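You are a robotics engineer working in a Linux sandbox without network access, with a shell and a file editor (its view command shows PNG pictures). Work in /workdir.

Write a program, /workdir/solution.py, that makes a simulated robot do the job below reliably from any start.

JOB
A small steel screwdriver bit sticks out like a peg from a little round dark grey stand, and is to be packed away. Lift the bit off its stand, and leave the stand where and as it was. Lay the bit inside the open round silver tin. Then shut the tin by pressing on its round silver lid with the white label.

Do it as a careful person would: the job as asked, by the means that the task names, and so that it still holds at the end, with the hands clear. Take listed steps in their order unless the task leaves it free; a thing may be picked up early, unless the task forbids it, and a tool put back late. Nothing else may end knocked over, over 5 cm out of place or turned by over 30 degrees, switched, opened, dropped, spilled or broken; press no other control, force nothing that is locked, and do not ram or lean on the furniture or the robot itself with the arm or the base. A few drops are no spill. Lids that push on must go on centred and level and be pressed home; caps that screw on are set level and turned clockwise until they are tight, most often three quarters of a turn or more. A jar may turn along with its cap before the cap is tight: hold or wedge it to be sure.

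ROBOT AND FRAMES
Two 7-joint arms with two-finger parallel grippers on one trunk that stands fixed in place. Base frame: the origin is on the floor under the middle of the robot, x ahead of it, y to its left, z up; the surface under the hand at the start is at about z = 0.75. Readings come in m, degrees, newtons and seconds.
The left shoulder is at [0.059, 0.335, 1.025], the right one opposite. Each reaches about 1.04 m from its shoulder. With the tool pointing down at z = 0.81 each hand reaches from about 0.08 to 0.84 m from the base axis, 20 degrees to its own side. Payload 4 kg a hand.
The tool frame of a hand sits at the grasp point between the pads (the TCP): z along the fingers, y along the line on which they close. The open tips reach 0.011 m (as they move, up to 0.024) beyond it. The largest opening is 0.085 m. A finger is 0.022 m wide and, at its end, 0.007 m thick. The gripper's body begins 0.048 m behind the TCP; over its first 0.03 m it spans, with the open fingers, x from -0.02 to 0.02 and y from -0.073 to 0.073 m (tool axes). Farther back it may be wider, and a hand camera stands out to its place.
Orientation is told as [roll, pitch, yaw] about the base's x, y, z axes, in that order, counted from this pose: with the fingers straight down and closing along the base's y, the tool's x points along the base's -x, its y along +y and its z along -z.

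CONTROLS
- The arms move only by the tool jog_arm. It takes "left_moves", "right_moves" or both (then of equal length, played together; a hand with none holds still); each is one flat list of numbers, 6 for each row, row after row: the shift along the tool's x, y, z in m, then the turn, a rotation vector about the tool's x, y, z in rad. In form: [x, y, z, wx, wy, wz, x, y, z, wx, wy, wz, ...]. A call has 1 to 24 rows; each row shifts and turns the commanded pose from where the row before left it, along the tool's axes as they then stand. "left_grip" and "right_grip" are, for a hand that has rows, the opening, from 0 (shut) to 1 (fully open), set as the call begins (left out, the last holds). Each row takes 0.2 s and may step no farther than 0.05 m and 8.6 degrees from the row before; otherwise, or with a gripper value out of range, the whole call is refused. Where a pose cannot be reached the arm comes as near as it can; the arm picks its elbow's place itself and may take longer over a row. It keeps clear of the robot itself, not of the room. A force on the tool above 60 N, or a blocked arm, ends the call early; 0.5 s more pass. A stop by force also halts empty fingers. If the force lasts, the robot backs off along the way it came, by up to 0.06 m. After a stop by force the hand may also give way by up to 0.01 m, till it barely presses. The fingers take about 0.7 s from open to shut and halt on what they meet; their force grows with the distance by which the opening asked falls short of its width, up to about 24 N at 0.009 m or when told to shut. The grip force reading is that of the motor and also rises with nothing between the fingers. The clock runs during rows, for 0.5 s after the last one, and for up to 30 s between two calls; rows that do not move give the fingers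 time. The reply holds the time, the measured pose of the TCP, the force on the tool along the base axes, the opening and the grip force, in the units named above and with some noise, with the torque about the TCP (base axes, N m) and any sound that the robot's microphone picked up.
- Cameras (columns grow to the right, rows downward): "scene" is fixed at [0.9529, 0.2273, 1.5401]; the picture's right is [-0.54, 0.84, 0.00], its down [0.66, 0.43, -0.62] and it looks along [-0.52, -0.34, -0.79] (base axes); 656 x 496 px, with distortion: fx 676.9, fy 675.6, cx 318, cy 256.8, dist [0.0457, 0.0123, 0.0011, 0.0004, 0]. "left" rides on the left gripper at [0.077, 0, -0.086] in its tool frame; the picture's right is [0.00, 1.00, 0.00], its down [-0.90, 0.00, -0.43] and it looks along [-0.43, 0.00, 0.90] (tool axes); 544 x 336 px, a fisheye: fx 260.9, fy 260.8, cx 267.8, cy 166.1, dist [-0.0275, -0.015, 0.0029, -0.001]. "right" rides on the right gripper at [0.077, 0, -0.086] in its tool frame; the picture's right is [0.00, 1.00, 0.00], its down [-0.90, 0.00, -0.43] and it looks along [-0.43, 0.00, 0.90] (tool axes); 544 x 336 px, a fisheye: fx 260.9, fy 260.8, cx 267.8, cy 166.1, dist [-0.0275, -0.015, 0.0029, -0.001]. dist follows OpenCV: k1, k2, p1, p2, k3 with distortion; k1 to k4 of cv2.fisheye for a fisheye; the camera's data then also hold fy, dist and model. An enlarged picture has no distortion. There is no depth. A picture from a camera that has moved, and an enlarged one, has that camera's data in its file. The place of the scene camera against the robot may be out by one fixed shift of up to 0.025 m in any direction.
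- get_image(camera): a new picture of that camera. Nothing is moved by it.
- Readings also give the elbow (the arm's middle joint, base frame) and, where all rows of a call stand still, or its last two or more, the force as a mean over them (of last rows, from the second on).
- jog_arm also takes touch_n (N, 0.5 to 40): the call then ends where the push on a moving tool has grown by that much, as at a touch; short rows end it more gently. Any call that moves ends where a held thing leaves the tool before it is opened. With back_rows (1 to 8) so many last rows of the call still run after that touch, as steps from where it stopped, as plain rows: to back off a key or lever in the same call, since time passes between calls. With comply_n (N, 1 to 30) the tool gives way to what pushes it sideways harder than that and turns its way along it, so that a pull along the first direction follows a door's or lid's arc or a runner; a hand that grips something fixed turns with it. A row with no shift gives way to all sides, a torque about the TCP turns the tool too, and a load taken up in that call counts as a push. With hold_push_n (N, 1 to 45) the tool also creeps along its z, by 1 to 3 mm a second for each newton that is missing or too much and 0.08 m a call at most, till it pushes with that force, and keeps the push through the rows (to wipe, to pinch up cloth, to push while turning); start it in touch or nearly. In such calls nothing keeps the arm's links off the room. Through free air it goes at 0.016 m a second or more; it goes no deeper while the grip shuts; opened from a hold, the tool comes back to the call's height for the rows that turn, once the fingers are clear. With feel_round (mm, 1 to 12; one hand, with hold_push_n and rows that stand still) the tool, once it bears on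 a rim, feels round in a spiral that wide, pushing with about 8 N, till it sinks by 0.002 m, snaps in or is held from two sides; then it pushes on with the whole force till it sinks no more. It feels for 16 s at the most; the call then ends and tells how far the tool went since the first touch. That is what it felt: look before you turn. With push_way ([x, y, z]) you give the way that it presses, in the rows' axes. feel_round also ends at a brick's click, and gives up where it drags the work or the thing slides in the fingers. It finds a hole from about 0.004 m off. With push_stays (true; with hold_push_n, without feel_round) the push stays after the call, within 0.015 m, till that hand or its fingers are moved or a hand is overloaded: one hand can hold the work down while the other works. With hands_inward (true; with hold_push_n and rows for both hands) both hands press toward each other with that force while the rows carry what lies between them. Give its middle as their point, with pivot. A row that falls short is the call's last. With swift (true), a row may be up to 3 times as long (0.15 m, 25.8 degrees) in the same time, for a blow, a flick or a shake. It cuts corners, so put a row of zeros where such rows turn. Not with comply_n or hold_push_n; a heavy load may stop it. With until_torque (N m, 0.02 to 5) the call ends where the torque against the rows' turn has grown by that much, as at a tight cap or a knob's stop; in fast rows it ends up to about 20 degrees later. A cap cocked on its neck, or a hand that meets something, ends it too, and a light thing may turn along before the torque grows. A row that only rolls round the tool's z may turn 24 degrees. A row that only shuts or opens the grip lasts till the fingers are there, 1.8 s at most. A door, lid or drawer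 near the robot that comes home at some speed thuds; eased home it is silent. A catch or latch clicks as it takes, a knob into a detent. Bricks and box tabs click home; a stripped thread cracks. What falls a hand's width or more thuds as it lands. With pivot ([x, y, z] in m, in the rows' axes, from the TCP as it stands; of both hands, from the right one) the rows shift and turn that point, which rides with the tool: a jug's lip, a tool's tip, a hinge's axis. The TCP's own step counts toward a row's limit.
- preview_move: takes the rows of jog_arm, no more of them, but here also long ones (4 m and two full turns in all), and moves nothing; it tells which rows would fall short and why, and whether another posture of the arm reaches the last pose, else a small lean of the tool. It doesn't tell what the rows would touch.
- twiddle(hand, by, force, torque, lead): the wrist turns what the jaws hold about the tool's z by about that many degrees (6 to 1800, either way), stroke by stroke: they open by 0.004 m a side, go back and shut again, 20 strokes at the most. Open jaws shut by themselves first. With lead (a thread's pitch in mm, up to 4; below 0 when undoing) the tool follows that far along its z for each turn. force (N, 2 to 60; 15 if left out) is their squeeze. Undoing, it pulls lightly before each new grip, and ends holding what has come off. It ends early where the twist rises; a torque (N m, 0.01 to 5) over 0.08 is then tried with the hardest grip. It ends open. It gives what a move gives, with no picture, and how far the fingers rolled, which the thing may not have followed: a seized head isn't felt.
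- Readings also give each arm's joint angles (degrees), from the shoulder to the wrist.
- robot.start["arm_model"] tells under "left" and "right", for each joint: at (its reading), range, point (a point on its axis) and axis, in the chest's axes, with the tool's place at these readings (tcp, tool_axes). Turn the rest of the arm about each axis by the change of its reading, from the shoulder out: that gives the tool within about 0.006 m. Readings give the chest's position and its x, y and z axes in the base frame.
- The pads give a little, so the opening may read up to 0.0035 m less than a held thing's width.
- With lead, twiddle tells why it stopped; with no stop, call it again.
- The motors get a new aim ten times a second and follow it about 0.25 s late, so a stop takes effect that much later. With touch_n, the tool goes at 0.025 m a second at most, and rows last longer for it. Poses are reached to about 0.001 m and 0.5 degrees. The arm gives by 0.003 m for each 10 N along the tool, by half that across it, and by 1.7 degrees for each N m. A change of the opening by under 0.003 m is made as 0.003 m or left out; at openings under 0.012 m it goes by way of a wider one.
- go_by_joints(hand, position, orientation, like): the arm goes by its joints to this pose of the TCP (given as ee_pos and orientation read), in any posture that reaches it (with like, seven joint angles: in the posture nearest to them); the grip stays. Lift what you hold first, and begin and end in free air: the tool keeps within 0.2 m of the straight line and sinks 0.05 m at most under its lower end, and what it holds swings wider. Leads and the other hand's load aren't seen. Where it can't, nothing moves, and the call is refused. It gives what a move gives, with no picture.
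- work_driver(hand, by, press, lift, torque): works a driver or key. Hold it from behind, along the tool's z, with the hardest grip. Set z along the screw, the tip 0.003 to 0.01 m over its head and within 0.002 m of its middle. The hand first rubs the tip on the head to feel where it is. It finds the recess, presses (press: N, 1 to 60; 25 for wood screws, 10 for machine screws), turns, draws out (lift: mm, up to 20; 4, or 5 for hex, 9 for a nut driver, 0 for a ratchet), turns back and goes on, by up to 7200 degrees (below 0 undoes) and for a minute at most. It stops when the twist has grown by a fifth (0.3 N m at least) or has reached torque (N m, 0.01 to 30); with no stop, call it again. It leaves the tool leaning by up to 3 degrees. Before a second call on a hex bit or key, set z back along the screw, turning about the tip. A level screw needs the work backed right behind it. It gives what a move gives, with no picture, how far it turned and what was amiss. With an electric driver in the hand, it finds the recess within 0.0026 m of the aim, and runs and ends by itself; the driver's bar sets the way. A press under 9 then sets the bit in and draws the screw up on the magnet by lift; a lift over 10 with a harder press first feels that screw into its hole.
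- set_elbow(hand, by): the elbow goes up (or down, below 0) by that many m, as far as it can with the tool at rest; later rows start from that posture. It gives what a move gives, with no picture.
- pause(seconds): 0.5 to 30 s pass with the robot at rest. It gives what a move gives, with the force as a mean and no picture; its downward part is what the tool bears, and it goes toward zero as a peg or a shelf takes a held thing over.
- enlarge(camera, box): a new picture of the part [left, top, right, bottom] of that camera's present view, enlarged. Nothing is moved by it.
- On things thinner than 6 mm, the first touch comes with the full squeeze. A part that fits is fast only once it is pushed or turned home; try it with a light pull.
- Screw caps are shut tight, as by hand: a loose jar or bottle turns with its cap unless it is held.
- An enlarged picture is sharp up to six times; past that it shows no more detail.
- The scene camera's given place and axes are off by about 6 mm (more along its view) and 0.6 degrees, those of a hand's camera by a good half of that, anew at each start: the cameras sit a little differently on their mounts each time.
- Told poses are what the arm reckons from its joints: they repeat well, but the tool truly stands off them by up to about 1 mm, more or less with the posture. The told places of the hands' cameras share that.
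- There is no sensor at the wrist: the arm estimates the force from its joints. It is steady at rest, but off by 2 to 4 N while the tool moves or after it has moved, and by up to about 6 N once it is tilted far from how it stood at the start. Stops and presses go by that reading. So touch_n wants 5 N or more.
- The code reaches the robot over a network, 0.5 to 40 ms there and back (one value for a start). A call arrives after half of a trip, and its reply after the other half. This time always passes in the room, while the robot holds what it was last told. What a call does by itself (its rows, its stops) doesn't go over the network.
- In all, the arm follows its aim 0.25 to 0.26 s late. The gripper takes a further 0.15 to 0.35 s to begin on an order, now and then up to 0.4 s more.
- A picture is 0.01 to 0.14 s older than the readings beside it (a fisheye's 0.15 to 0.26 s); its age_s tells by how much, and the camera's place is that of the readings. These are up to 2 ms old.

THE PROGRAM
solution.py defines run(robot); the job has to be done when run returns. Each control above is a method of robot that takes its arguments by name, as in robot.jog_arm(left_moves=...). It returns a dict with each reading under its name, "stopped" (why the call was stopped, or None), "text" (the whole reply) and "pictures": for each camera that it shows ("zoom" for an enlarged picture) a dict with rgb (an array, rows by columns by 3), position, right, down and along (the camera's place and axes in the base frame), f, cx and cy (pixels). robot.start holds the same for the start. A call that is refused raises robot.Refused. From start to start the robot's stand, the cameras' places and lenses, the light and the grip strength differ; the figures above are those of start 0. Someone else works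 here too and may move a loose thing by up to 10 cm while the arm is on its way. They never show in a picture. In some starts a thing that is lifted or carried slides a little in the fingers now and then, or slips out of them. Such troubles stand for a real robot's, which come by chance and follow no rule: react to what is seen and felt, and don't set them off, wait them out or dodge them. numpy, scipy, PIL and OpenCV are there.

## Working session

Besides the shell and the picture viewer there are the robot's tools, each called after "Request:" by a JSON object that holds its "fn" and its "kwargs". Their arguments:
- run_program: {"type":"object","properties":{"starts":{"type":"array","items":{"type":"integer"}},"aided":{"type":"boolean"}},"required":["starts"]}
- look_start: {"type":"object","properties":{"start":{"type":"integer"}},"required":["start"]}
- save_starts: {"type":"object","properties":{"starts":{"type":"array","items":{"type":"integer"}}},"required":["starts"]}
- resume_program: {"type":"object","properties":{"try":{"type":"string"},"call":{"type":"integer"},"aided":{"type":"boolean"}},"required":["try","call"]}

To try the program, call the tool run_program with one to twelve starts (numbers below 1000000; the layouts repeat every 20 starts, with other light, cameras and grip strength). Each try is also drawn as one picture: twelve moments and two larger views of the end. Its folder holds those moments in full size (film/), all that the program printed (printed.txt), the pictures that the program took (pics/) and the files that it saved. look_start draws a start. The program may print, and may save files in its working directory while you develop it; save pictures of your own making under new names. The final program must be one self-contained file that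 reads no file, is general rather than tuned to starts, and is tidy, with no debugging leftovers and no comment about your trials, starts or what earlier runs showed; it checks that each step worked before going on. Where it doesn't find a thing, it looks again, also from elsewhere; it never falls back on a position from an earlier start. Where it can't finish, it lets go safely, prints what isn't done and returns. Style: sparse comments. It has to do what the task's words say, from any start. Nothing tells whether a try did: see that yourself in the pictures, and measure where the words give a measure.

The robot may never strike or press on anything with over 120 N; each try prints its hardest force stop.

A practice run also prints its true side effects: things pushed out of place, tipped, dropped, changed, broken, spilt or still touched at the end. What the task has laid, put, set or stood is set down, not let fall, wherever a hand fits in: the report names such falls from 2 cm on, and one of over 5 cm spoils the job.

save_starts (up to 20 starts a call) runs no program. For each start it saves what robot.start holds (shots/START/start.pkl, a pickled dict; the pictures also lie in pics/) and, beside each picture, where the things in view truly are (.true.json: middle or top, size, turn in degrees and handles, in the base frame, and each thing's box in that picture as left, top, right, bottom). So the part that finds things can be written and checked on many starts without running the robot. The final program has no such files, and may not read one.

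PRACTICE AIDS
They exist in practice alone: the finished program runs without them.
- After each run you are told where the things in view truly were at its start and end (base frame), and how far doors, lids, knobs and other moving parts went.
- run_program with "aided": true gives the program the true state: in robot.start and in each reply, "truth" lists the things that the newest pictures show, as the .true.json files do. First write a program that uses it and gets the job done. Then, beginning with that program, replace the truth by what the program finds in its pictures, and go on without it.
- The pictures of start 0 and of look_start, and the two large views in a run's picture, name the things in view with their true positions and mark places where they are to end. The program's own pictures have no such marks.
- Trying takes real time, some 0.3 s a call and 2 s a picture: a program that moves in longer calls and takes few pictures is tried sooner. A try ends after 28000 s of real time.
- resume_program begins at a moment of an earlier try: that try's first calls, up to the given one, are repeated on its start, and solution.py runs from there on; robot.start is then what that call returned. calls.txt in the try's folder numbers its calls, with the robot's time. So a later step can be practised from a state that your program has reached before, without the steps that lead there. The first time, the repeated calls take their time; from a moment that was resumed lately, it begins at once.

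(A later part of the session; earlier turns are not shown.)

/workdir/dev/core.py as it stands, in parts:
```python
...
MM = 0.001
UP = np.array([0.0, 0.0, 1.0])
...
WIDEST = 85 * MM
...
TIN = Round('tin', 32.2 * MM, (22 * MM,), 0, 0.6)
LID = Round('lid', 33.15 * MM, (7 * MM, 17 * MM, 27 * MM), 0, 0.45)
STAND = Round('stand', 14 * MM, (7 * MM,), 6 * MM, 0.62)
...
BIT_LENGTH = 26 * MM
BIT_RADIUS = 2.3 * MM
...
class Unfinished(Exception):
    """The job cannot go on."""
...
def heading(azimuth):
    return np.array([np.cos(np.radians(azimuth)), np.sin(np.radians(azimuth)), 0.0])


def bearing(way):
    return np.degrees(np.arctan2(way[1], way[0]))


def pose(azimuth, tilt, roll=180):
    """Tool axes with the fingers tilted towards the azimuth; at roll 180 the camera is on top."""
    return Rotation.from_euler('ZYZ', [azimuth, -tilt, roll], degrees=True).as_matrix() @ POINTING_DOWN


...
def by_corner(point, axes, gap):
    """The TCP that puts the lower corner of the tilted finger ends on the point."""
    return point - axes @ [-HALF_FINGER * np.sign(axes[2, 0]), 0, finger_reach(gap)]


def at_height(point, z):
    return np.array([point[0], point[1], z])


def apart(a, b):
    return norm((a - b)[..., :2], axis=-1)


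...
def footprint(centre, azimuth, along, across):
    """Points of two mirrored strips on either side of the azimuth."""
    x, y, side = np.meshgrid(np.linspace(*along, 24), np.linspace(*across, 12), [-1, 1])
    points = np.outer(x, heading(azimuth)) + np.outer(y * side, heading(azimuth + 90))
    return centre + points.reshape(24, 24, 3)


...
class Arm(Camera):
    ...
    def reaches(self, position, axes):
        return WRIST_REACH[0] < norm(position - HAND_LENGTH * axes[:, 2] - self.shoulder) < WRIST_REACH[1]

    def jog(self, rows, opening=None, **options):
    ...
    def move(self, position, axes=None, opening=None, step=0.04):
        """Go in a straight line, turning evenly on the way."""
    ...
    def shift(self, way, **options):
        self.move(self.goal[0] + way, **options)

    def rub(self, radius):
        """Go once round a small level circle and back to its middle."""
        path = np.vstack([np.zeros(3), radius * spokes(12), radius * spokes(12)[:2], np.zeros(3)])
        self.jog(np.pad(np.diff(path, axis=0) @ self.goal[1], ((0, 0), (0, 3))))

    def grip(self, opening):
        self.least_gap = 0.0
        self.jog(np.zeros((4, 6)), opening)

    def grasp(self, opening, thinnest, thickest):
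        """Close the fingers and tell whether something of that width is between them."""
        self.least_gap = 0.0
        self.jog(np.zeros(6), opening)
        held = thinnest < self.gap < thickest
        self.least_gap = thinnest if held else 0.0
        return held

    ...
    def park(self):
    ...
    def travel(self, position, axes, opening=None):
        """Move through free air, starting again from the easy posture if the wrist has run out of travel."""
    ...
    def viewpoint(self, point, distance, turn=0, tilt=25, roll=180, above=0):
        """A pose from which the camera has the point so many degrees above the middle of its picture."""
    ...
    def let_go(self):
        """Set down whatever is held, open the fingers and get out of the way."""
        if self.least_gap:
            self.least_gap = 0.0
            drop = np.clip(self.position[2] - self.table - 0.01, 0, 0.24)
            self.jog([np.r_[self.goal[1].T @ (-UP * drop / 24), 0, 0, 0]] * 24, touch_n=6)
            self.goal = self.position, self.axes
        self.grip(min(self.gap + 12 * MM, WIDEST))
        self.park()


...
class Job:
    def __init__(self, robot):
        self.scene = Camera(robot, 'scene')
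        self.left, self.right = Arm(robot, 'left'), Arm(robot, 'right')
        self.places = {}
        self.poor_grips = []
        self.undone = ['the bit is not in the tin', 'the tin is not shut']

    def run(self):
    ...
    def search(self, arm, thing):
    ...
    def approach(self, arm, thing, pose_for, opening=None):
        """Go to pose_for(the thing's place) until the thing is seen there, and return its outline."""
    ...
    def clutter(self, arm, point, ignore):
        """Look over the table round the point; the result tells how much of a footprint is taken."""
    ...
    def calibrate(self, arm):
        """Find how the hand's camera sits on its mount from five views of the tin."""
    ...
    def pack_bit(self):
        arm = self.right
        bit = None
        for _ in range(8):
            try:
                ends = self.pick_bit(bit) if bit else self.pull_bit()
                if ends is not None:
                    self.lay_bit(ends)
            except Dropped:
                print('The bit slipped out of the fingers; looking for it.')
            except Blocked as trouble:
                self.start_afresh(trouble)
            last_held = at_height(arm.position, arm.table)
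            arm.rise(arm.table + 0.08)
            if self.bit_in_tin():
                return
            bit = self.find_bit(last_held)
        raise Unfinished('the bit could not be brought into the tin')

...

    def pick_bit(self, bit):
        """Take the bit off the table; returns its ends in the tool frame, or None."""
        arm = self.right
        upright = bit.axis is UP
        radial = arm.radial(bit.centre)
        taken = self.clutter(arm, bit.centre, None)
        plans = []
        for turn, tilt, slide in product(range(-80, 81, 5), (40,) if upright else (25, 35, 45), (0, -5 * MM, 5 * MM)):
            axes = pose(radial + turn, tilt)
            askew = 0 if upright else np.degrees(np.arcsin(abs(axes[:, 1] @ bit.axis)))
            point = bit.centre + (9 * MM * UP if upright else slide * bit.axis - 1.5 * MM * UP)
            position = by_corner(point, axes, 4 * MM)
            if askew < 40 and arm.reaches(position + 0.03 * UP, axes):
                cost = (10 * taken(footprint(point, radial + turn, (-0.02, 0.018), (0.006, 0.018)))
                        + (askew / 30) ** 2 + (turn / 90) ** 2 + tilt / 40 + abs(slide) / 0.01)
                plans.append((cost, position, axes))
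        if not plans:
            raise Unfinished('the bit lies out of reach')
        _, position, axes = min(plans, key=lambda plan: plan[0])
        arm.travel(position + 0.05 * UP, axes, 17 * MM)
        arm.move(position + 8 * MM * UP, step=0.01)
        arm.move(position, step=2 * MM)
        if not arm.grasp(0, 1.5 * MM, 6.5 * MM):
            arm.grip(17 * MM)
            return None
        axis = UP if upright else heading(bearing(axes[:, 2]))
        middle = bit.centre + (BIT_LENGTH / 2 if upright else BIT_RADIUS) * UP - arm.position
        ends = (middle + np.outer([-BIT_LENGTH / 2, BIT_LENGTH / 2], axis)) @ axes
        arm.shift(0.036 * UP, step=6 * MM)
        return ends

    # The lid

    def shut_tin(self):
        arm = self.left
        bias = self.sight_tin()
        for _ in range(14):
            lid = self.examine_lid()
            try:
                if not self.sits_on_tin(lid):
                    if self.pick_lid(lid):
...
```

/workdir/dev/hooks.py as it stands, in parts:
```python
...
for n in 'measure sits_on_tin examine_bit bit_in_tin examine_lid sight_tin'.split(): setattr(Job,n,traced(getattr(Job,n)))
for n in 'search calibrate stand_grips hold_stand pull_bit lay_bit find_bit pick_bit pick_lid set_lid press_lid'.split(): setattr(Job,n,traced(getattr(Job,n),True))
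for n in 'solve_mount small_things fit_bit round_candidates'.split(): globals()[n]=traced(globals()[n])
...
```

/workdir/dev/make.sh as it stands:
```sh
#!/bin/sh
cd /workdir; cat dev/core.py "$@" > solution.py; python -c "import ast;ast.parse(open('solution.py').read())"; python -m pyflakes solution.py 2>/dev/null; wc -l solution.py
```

```bash
cd /workdir && cp dev/core.py dev/core_v4.py && python - <<'E'
s=open('dev/core.py').read()

s=s.replace('''    def rub(self, radius):''','''    def feel_down(self, z):
        """Go straight down until something is touched, and tell whether that height was reached."""
        drop = max(self.goal[0][2] - z, 0)
        count = int(min(drop / (2 * MM) + 1, 24))
        self.goal = self.goal[0] - drop * UP, self.goal[1]
        self.jog([np.r_[-drop / count * self.goal[1][2], 0, 0, 0]] * count, touch_n=7)
        return self.position[2] < z + 3.5 * MM

    def rub(self, radius):''')
s=s.replace('''            drop = np.clip(self.position[2] - self.table - 0.01, 0, 0.24)
            self.jog([np.r_[self.goal[1].T @ (-UP * drop / 24), 0, 0, 0]] * 24, touch_n=6)
            self.goal = self.position, self.axes
''','''            self.feel_down(self.table + 0.01)
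''')
s=s.replace('''        self.poor_grips = []
''','''        self.poor_grips = []
        self.last_try = None
''')
s=s.replace('''        bit = None
        for _ in range(8):''','''        bit = None
        for _ in range(14):''')
s=s.replace('''        arm = self.right
        tin, stand = (at_height(self.places[thing], arm.table) for thing in (TIN, STAND))
''','''        arm = self.right
        arm.park()
        self.approach(arm, STAND, lambda stand: arm.viewpoint(stand, 0.19), WIDEST)
        tin, stand = (at_height(self.places[thing], arm.table) for thing in (TIN, STAND))
''')
a=s.index("    def pick_bit(self");b=s.index("    # The lid\n")
s=s[:a]+'''    def pick_bit(self, bit):
        """Take the bit off the table; returns its ends in the tool frame, or None."""
        arm = self.right
        upright = bit.axis is UP
        radial = arm.radial(bit.centre)
        taken = self.clutter(arm, bit.centre, None)
        plans = []
        for turn, tilt, slide in product(range(-80, 81, 5), (40,) if upright else (25, 35), (0, -5 * MM, 5 * MM)):
            axes = pose(radial + turn, tilt)
            askew = 0 if upright else np.degrees(np.arcsin(abs(axes[:, 1] @ bit.axis)))
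            point = bit.centre + (9 * MM * UP if upright else slide * bit.axis - 1.5 * MM * UP)
            position = by_corner(point, axes, 4 * MM)
            if askew < 40 and arm.reaches(position + 0.03 * UP, axes):
                crowding = taken(footprint(point, radial + turn, (-0.012, 0.016), (0.007, 0.018)))
                cost = 10 * crowding + (askew / 30) ** 2 + (turn / 90) ** 2 + tilt / 40 + abs(slide) / 0.01
                plans.append((cost, crowding, position, axes))
        _, crowding, position, axes = min(plans, key=lambda plan: plan[0], default=[None] * 4)
        if not plans or self.last_try == 'missed' or (crowding > 0.05 and self.last_try != 'nudged'):
            self.last_try = 'nudged'
            self.nudge_bit(bit, taken)
            return None
        self.last_try = 'missed'
        arm.travel(position + 0.05 * UP, axes, 17 * MM)
        if not (arm.feel_down(position[2]) and arm.grasp(0, 1.5 * MM, 6.5 * MM)):
            arm.grip(17 * MM)
            return None
        self.last_try = None
        axis = UP if upright else heading(bearing(axes[:, 2]))
        middle = bit.centre + (BIT_LENGTH / 2 if upright else BIT_RADIUS) * UP - arm.position
        ends = (middle + np.outer([-BIT_LENGTH / 2, BIT_LENGTH / 2], axis)) @ axes
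        arm.shift(0.036 * UP, step=6 * MM)
        return ends

    def nudge_bit(self, bit, taken):
        """Push the bit over the table with shut fingers, to where there is room to grasp it."""
        arm = self.right
        radial = arm.radial(bit.centre)
        plans = []
        for turn, tilt in product(range(-75, 76, 15), (25, 35)):
            axes = pose(radial + turn, tilt)
            for angle, aside in product(radial + turn + np.arange(90, 271, 15), (0, -5 * MM, 5 * MM)):
                way = heading(angle)
                behind = abs(way @ bit.axis) * BIT_LENGTH / 2 + 14 * MM
                start = bit.centre - behind * way + aside * heading(angle + 90) - 3 * MM * heading(radial + turn)
                path = np.linspace(start, start + 35 * MM * way, 5)
                ends = by_corner(path[[0, -1]] + 0.5 * MM * UP, axes, 0)
                if arm.reaches(ends[0] + 0.03 * UP, axes) and arm.reaches(ends[1], axes):
                    swept = np.vstack([footprint(point, radial + turn, (-0.01, 0.02), (0, 0.011)) for point in path])
                    room = taken(footprint(bit.centre + 30 * MM * way, angle, (-0.022, 0.022), (0, 0.022)))
                    plans.append((4 * taken(swept) + room + abs(aside) * 10 + abs(turn) / 2000 + tilt / 500, ends, axes))
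        if not plans:
            raise Unfinished('the bit lies out of reach')
        _, (start, end), axes = min(plans, key=lambda plan: plan[0])
        arm.travel(start + 0.05 * UP, axes, 0)
        if arm.feel_down(start[2]):
            arm.move(end, step=3 * MM)
            arm.move(end + 0.15 * (start - end) + 3 * MM * UP)

'''+s[b:]
open('dev/core.py','w').write(s)
s=open('dev/hooks.py').read()
s=s.replace("find_bit pick_bit","find_bit pick_bit nudge_bit")
open('dev/hooks.py','w').write(s)
E
cat > dev/t_bit.py <<'E'

# ---- drop the bit at awkward places (aided, for the log only)
def tb():
    b=TRUTH['cross bit'];return np.array(b['centre']),b['yaw'],b['tilt']
def job_run(self):
    for arm in (self.left,self.right): arm.grip(WIDEST); arm.park()
    self.search(self.right,STAND);self.right.park()
    self.search(self.left,LID);self.search(self.left,TIN);self.calibrate(self.left);self.left.park();self.calibrate(self.right)
    rng=np.random.default_rng(int(abs(self.left.home[0][0])*1e4)+SEED)
    arm=self.right;count=[0];lay=self.lay_bit
    def drop(ends):
        count[0]+=1
        if count[0]>DROPS: return lay(ends)
        thing=[STAND,TIN,STAND,TIN][(count[0]+SEED)%4]
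        a=rng.uniform(0,360) if thing is STAND else rng.uniform(-170,10)
        place=self.places[thing]+(thing.radius+rng.uniform(3,9)*MM)*heading(a)
        axes=arm.goal[1]
        if thing is TIN and abs(arm.axes[2]@(ends[1]-ends[0]))<0.01: axes=pose(arm.radial(place)+np.clip((a-arm.radial(place))%180-90,-60,60),25)
        mid=axes@ends.mean(0);low=(ends@axes.T)[:,2].min()
        p=at_height(place-mid,arm.table+(26 if thing is TIN else 20)*MM-low)
        arm.travel(p+0.01*UP,axes);arm.move(p);arm.grip(13*MM);arm.shift(0.03*UP)
        print('--- drop',count[0],thing.name,'%d'%a,flush=True)
    self.lay_bit=drop
    pick=self.pick_bit
    def picked(bit):
        c,yaw,tilt=tb();s=np.array(TRUTH['bit stand']['centre']);t=np.array(TRUTH['spares tin']['centre'])
        r=pick(bit)
        print('  seen %.2f err %.1f z %.3f tilt %d axis %d'%(bit.score,apart(c,bit.centre)*1e3,c[2],tilt,(bearing(bit.axis)%180)),'stand %.0f tin %.0f'%(apart(c,s)*1e3-14,apart(c,t)*1e3-32),'->',self.last_try or 'held',s[:2],TRUTH['bit stand']['yaw'],t[:2])
        return r
    self.pick_bit=picked
    find=self.find_bit
    def found(p):
        r=find(p)
        if r is None: print('  NOT FOUND',tb())
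        return r
    self.find_bit=found
    for _ in range(2):
        try: self.pack_bit();print('in tin',tb());break
        except Unfinished as e:
            print(e)
            if count[0]<2: break
    arm.park()
Job.run=job_run
DROPS=4;SEED=0
E
dev/make.sh dev/hooks.py dev/t_bit.py
```

```text
1139 solution.py
```

Request:
{"fn": "run_program", "kwargs": {"starts": [39,0,1,41], "aided": true}}

```text
start 39: the program ran to its end; ended at 1489 s after 1455 calls; force stops 0; side effects: none; picture: runs/030_start39/film.png
truly, at the start (base frame, m): bit stand middle [0.825, -0.1, 0.758], turned -90.0 degrees; cross bit middle [0.825, -0.1, 0.771], turned -90.0 degrees; spares tin middle [0.63, 0.07, 0.761], turned -90.0 degrees; tin lid middle [0.59, 0.18, 0.754], turned -90.0 degrees; precision screwdriver middle [0.64, 0.134, 0.757], turned 83.0 degrees; cross-head screwdriver middle [0.454, -0.45, 0.761], turned -90.0 degrees; lens cap middle [0.783, 0.317, 0.822], turned -78.0 degrees; focus ring middle [0.792, 0.319, 0.822], turned to 20.0 degrees (shut 0.0, open 120.0); tilt foot middle [0.826, 0.394, 0.857], turned -78.0 degrees
truly, at the end (base frame, m): bit stand middle [0.85, -0.101, 0.758], turned -79.0 degrees; cross bit middle [0.835, -0.117, 0.752], turned 103.0 degrees; spares tin middle [0.627, 0.075, 0.761], turned -90.0 degrees; cross-head screwdriver middle [0.454, -0.45, 0.761], turned -90.0 degrees; tin lid middle [0.59, 0.18, 0.754], turned -90.0 degrees; flat bit middle [0.575, 0.134, 0.755], turned 83.0 degrees; precision screwdriver middle [0.64, 0.134, 0.757], turned 83.0 degrees; lens cap middle [0.783, 0.317, 0.822], turned -78.0 degrees; focus ring middle [0.792, 0.319, 0.822], turned to 20.0 degrees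 (shut 0.0, open 120.0); tilt foot middle [0.826, 0.394, 0.857], turned -78.0 degrees; video lead plug middle [0.77, -0.271, 0.755], turned 0.0 degrees
truly, parts that move: focus ring turns from 0 (shut) to 120 (open) degrees: 20 at the start, 20 to 20 on the way, 20 at the end; outer pliers handle turns from 0 (shut) to 172 (open) degrees: -0 at the start, -0 to -0 on the way, -0 at the end; pliers jaw turns from 0 (shut) to 25 (open) degrees: 0 at the start, 0 to 0 on the way, 0 at the end; inner pliers handle turns from 0 (shut) to 172 (open) degrees: -0 at the start, -0 to -0 on the way, -0 at the end
827 -0.1  ] -90.0 [0.626 0.074]
  seen 0.95 err 2.8 z 0.752 tilt 90 axis 25 stand 226 tin 25 -> nudged [ 0.827 -0.1  ] -90.0 [0.627 0.075]
The bit slipped out of the fingers; looking for it.
  seen 0.96 err 1.2 z 0.752 tilt 90 axis 14 stand 239 tin 30 -> nudged [ 0.827 -0.1  ] -90.0 [0.627 0.075]
  seen 0.95 err 1.8 z 0.752 tilt 90 axis 14 stand 256 tin 40 -> held [ 0.827 -0.1  ] -90.0 [0.627 0.075]
The bit slipped out of the fingers; looking for it.
  seen 0.92 err 1.2 z 0.752 tilt 90 axis 0 stand 3 tin 220 -> nudged [ 0.827 -0.1  ] -88.0 [0.627 0.075]
  seen 0.84 err 1.4 z 0.752 tilt 90 axis 10 stand 4 tin 218 -> missed [ 0.826 -0.104] -88.0 [0.627 0.075]
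  seen 0.86 err 1.8 z 0.752 tilt 90 axis 10 stand 4 tin 218 -> nudged [ 0.828 -0.103] -86.0 [0.627 0.075]
  seen 0.84 err 2.1 z 0.752 tilt 90 axis 25 stand 3 tin 222 -> missed [ 0.828 -0.107] -86.0 [0.627 0.075]
  seen 0.86 err 1.6 z 0.752 tilt 90 axis 25 stand 5 tin 222 -> nudged [ 0.83  -0.107] -85.0 [0.627 0.075]
the bit could not be brought into the tin
  seen 0.82 err 1.4 z 0.752 tilt 90 axis 40 stand 4 tin 226 -> missed [ 0.832 -0.109] -84.0 [0.627 0.075]
  seen 0.80 err 1.4 z 0.752 tilt 90 axis 35 stand 6 tin 226 -> nudged [ 0.834 -0.109] -84.0 [0.627 0.075]
  seen 0.77 err 1.5 z 0.752 tilt 90 axis 55 stand 3 tin 232 -> missed [ 0.835 -0.11 ] -83.0 [0.627 0.075]
  seen 0.74 err 1.5 z 0.752 tilt 90 axis 55 stand 4 tin 232 -> nudged [ 0.836 -0.11 ] -81.0 [0.627 0.075]
  seen 0.71 err 2.2 z 0.752 tilt 90 axis 70 stand 3 tin 238 -> missed [ 0.838 -0.112] -81.0 [0.627 0.075]
  seen 0.71 err 1.8 z 0.752 tilt 90 axis 65 stand 4 tin 238 -> nudged [ 0.839 -0.111] -80.0 [0.627 0.075]
  seen 0.71 err 1.8 z 0.752 tilt 90 axis 80 stand 2 tin 242 -> missed [ 0.84  -0.111] -80.0 [0.627 0.075]
  seen 0.69 err 1.2 z 0.752 tilt 90 axis 80 stand 3 tin 242 -> nudged [ 0.841 -0.111] -78.0 [0.627 0.075]
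  seen 0.76 err 2.0 z 0.752 tilt 90 axis 80 stand 4 tin 248 -> missed [ 0.844 -0.112] -78.0 [0.627 0.075]
  seen 0.75 err 2.0 z 0.752 tilt 90 axis 80 stand 6 tin 248 -> nudged [ 0.845 -0.11 ] -77.0 [0.627 0.075]
  seen 0.79 err 1.9 z 0.752 tilt 90 axis 90 stand 6 tin 254 -> missed [ 0.847 -0.111] -77.0 [0.627 0.075]
  seen 0.77 err 1.8 z 0.752 tilt 90 axis 90 stand 7 tin 254 -> nudged [ 0.848 -0.11 ] -79.0 [0.627 0.075]
  seen 0.63 err 1.9 z 0.752 tilt 90 axis 105 stand 4 tin 251 -> missed [ 0.849 -0.108] -79.0 [0.627 0.075]
the bit could not be brought into the tin
The bit lies in the tin and the lid is pressed home.

start 0: the program ran to its end; ended at 771 s after 786 calls; force stops 0; side effects: none; picture: runs/030_start0/film.png
truly, at the start (base frame, m): bit stand middle [0.775, -0.15, 0.758], turned -90.0 degrees; cross bit middle [0.775, -0.15, 0.771], turned -90.0 degrees; spares tin middle [0.58, 0.02, 0.761], turned -90.0 degrees; tin lid middle [0.54, 0.13, 0.754], turned -90.0 degrees; flat bit middle [0.525, 0.084, 0.755], turned 83.0 degrees; lens cap middle [0.733, 0.267, 0.822], turned -78.0 degrees; precision screwdriver middle [0.59, 0.084, 0.757], turned 83.0 degrees; focus ring middle [0.742, 0.269, 0.822], turned to 20.0 degrees (shut 0.0, open 120.0); tilt foot middle [0.776, 0.344, 0.857], turned -78.0 degrees; video lead plug middle [0.72, -0.321, 0.755], turned 0.0 degrees; cross-head screwdriver middle [0.404, -0.5, 0.761], turned -90.0 degrees; projector middle [0.867, 0.38, 0.81], turned -78.0 degrees
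truly, at the end (base frame, m): bit stand middle [0.776, -0.151, 0.758], turned -90.0 degrees; cross bit middle [0.582, -0.018, 0.752], turned -62.0 degrees; spares tin middle [0.579, 0.026, 0.761], turned -100.0 degrees; cross-head screwdriver middle [0.404, -0.5, 0.761], turned -90.0 degrees; tin lid middle [0.54, 0.13, 0.754], turned -90.0 degrees; lens cap middle [0.733, 0.267, 0.822], turned -78.0 degrees; focus ring middle [0.742, 0.269, 0.822], turned to 20.0 degrees (shut 0.0, open 120.0); flat bit middle [0.525, 0.084, 0.755], turned 83.0 degrees; video lead plug middle [0.72, -0.321, 0.755], turned 0.0 degrees; precision screwdriver middle [0.59, 0.084, 0.757], turned 83.0 degrees; video lead middle [0.806, -0.445, 0.753]
truly, parts that move: focus ring turns from 0 (shut) to 120 (open) degrees: 20 at the start, 20 to 20 on the way, 20 at the end; outer pliers handle turns from 0 (shut) to 172 (open) degrees: -0 at the start, -0 to -0 on the way, -0 at the end; inner pliers handle turns from 0 (shut) to 172 (open) degrees: -0 at the start, -0 to -0 on the way, -0 at the end; pliers jaw turns from 0 (shut) to 25 (open) degrees: 0 at the start, 0 to 0 on the way, 0 at the end
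--- drop 1 tin -30
  seen 0.62 err 1.3 z 0.763 tilt 0 axis 0 stand 208 tin 7 -> nudged [ 0.776 -0.151] -90.0 [0.58 0.02]
  seen 0.56 err 8.3 z 0.752 tilt 90 axis 10 stand 213 tin 6 -> missed [ 0.776 -0.151] -90.0 [0.574 0.02 ]
  seen 0.67 err 1.5 z 0.752 tilt 90 axis 29 stand 208 tin 2 -> nudged [ 0.776 -0.151] -90.0 [0.585 0.017]
  seen 0.62 err 0.8 z 0.752 tilt 90 axis 35 stand 214 tin 6 -> missed [ 0.776 -0.151] -90.0 [0.578 0.02 ]
  seen 0.64 err 0.6 z 0.752 tilt 90 axis 35 stand 214 tin 7 -> nudged [ 0.776 -0.151] -90.0 [0.579 0.021]
  seen 0.62 err 1.3 z 0.752 tilt 90 axis 35 stand 214 tin 8 -> missed [ 0.776 -0.151] -90.0 [0.578 0.021]
  seen 0.68 err 1.0 z 0.752 tilt 90 axis 35 stand 214 tin 8 -> nudged [ 0.776 -0.151] -90.0 [0.579 0.022]
  seen 0.67 err 1.0 z 0.752 tilt 90 axis 29 stand 214 tin 8 -> missed [ 0.776 -0.151] -90.0 [0.579 0.022]
  seen 0.68 err 0.8 z 0.752 tilt 90 axis 29 stand 214 tin 10 -> nudged [ 0.776 -0.151] -90.0 [0.579 0.024]
  seen 0.70 err 0.7 z 0.752 tilt 90 axis 29 stand 215 tin 10 -> missed [ 0.776 -0.151] -90.0 [0.579 0.024]
  seen 0.72 err 0.5 z 0.752 tilt 90 axis 29 stand 215 tin 11 -> nudged [ 0.776 -0.151] -90.0 [0.579 0.025]
  seen 0.73 err 0.4 z 0.752 tilt 90 axis 29 stand 217 tin 10 -> missed [ 0.776 -0.151] -90.0 [0.579 0.025]
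  seen 0.73 err 0.3 z 0.752 tilt 90 axis 29 stand 217 tin 11 -> nudged [ 0.776 -0.151] -90.0 [0.579 0.026]
the bit could not be brought into the tin
The bit lies in the tin and the lid is pressed home.

start 1: the program ran to its end; ended at 1499 s after 1566 calls; force stops 0; side effects: none; picture: runs/030_start1/film.png
truly, at the start (base frame, m): bit stand middle [0.875, -0.15, 0.758], turned -90.0 degrees; cross bit middle [0.875, -0.15, 0.771], turned -90.0 degrees; spares tin middle [0.68, 0.02, 0.761], turned -90.0 degrees; tin lid middle [0.64, 0.13, 0.754], turned -90.0 degrees; lens cap middle [0.833, 0.267, 0.822], turned -78.0 degrees; precision screwdriver middle [0.69, 0.084, 0.757], turned 83.0 degrees; focus ring middle [0.842, 0.269, 0.822], turned to 20.0 degrees (shut 0.0, open 120.0); tilt foot middle [0.876, 0.344, 0.857], turned -77.0 degrees
truly, at the end (base frame, m): bit stand middle [0.874, -0.152, 0.758], turned -90.0 degrees; cross bit middle [0.677, 0.025, 0.754], turned -57.0 degrees; spares tin middle [0.677, 0.026, 0.761], turned -91.0 degrees; cross-head screwdriver middle [0.504, -0.5, 0.761], turned -90.0 degrees; tin lid middle [0.64, 0.131, 0.754], turned -90.0 degrees; flat bit middle [0.612, 0.088, 0.755], turned 77.0 degrees; lens cap middle [0.833, 0.267, 0.822], turned -78.0 degrees; precision screwdriver middle [0.677, 0.082, 0.757], turned 77.0 degrees; video lead plug middle [0.808, -0.342, 0.755], turned 2.0 degrees; focus ring middle [0.842, 0.269, 0.822], turned to 20.0 degrees (shut 0.0, open 120.0); tilt foot middle [0.876, 0.344, 0.857], turned -77.0 degrees
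truly, parts that move: focus ring turns from 0 (shut) to 120 (open) degrees: 20 at the start, 20 to 20 on the way, 20 at the end; outer pliers handle turns from 0 (shut) to 172 (open) degrees: -0 at the start, -0 to -0 on the way, -0 at the end; inner pliers handle turns from 0 (shut) to 172 (open) degrees: -0 at the start, -0 to -0 on the way, -0 at the end; pliers jaw turns from 0 (shut) to 25 (open) degrees: 0 at the start, 0 to 0 on the way, 0 at the end
--- drop 1 tin -68
  seen 0.58 err 322.9 z 0.763 tilt 0 axis 75 stand 213 tin 7 -> nudged [ 0.875 -0.15 ] -90.0 [0.68 0.02]
  seen 0.64 err 103.0 z 0.763 tilt 0 axis 0 stand 213 tin 7 -> missed [ 0.875 -0.15 ] -90.0 [0.68 0.02]
  seen 0.56 err 109.0 z 0.763 tilt 0 axis 0 stand 213 tin 7 -> nudged [ 0.875 -0.15 ] -90.0 [0.68 0.02]
  seen 0.63 err 93.2 z 0.763 tilt 0 axis 175 stand 213 tin 7 -> missed [ 0.875 -0.15 ] -90.0 [0.68 0.02]
  seen 0.62 err 93.2 z 0.763 tilt 0 axis 175 stand 213 tin 7 -> nudged [ 0.875 -0.15 ] -90.0 [0.68 0.02]
  NOT FOUND (array([ 0.691, -0.017,  0.763]), -108.0, 0)
  seen 0.86 err 123.7 z 0.763 tilt 0 axis 175 stand 213 tin 7 -> missed [ 0.875 -0.15 ] -90.0 [0.68 0.02]
  seen 0.56 err 104.8 z 0.763 tilt 0 axis 0 stand 213 tin 7 -> nudged [ 0.875 -0.15 ] -90.0 [0.68 0.02]
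  NOT FOUND (array([ 0.691, -0.017,  0.763]), -108.0, 0)
  seen 0.55 err 0.8 z 0.763 tilt 0 axis 0 stand 213 tin 7 -> held [ 0.873 -0.152] -90.0 [0.68 0.02]
Letting go and trying again: the right arm cannot reach [ 0.886 -0.141  0.815].
  seen 0.78 err 0.6 z 0.763 tilt 0 axis 0 stand 213 tin 14 -> nudged [ 0.873 -0.152] -90.0 [0.676 0.026]
  seen 0.93 err 1.7 z 0.752 tilt 90 axis 0 stand 229 tin 16 -> missed [ 0.873 -0.152] -90.0 [0.676 0.026]
  seen 0.95 err 1.3 z 0.752 tilt 90 axis 0 stand 229 tin 16 -> nudged [ 0.873 -0.152] -90.0 [0.677 0.026]
the bit could not be brought into the tin
  seen 0.96 err 0.6 z 0.752 tilt 90 axis 5 stand 247 tin 30 -> held [ 0.873 -0.152] -90.0 [0.677 0.026]
--- drop 3 tin -15
  seen 0.93 err 1.0 z 0.752 tilt 90 axis 65 stand 187 tin 41 -> missed [ 0.873 -0.152] -90.0 [0.677 0.026]
  seen 0.95 err 0.6 z 0.752 tilt 90 axis 75 stand 103 tin 119 -> nudged [ 0.873 -0.152] -90.0 [0.677 0.026]
  seen 0.93 err 0.5 z 0.752 tilt 90 axis 50 stand 122 tin 98 -> held [ 0.873 -0.152] -90.0 [0.677 0.026]
--- drop 4 stand 69
  seen 0.82 err 0.8 z 0.752 tilt 90 axis 25 stand 3 tin 222 -> nudged [ 0.873 -0.152] -90.0 [0.677 0.026]
  seen 0.87 err 1.0 z 0.752 tilt 90 axis 29 stand 17 tin 203 -> held [ 0.873 -0.152] -90.0 [0.677 0.026]
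in tin (array([0.677, 0.025, 0.754]), -57.0, 90)
The bit lies in the tin and the lid is pressed home.

start 41: the program ran to its end; ended at 667 s after 679 calls; force stops 0; side effects: none; picture: runs/030_start41/film.png
truly, at the start (base frame, m): bit stand middle [0.875, -0.15, 0.758], turned -90.0 degrees; cross bit middle [0.875, -0.15, 0.771], turned -90.0 degrees; spares tin middle [0.68, 0.02, 0.761], turned -90.0 degrees; cross-head screwdriver middle [0.504, -0.5, 0.761], turned -90.0 degrees; tin lid middle [0.64, 0.13, 0.754], turned -90.0 degrees; precision screwdriver middle [0.69, 0.084, 0.757], turned 83.0 degrees
truly, at the end (base frame, m): bit stand middle [0.864, -0.14, 0.758], turned -93.0 degrees; cross bit middle [0.676, 0.017, 0.754], turned 120.0 degrees; spares tin middle [0.68, 0.021, 0.761], turned -90.0 degrees; cross-head screwdriver middle [0.504, -0.5, 0.761], turned -90.0 degrees; tin lid middle [0.64, 0.13, 0.754], turned -90.0 degrees; flat bit middle [0.625, 0.084, 0.755], turned 83.0 degrees; lens cap middle [0.833, 0.267, 0.822], turned -78.0 degrees; precision screwdriver middle [0.69, 0.084, 0.757], turned 83.0 degrees; focus ring middle [0.842, 0.269, 0.822], turned to 20.0 degrees (shut 0.0, open 120.0); video lead plug middle [0.82, -0.321, 0.755], turned 0.0 degrees; tilt foot middle [0.876, 0.344, 0.857], turned -78.0 degrees
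truly, parts that move: focus ring turns from 0 (shut) to 120 (open) degrees: 20 at the start, 20 to 20 on the way, 20 at the end; outer pliers handle turns from 0 (shut) to 172 (open) degrees: -0 at the start, -0 to -0 on the way, -0 at the end; inner pliers handle turns from 0 (shut) to 172 (open) degrees: -0 at the start, -0 to -0 on the way, -0 at the end; pliers jaw turns from 0 (shut) to 25 (open) degrees: 0 at the start, 0 to 0 on the way, 0 at the end
--- drop 1 tin -44
  seen 0.69 err 1.8 z 0.763 tilt 0 axis 0 stand 204 tin 9 -> nudged [ 0.876 -0.15 ] -90.0 [0.68 0.02]
  seen 0.86 err 2.7 z 0.752 tilt 90 axis 40 stand 208 tin 24 -> held [ 0.876 -0.15 ] -90.0 [0.68 0.02]
--- drop 2 stand 134
  seen 0.75 err 2.7 z 0.752 tilt 90 axis 29 stand 9 tin 206 -> nudged [ 0.876 -0.15 ] -90.0 [0.68  0.021]
  seen 0.81 err 2.2 z 0.752 tilt 90 axis 29 stand 23 tin 198 -> held [ 0.876 -0.15 ] -90.0 [0.68  0.021]
Letting go and trying again: the right arm cannot reach [ 0.673 -0.019  0.811].
  seen 0.86 err 2.4 z 0.752 tilt 90 axis 14 stand 24 tin 197 -> held [ 0.876 -0.15 ] -90.0 [0.68  0.021]
--- drop 4 stand 235
  seen 0.70 err 10.7 z 0.752 tilt 90 axis 0 stand 6 tin 226 -> nudged [ 0.876 -0.15 ] -90.0 [0.68  0.021]
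  seen 0.64 err 12.7 z 0.752 tilt 90 axis 175 stand 9 tin 209 -> missed [ 0.865 -0.146] -90.0 [0.68  0.021]
  seen 0.66 err 13.5 z 0.752 tilt 90 axis 175 stand 10 tin 209 -> nudged [ 0.866 -0.146] -93.0 [0.68  0.021]
  seen 0.88 err 2.9 z 0.752 tilt 90 axis 160 stand 21 tin 193 -> held [ 0.864 -0.14 ] -93.0 [0.68  0.021]
in tin (array([0.676, 0.017, 0.754]), 120.0, 90)
The bit lies in the tin and the lid is pressed home.
```

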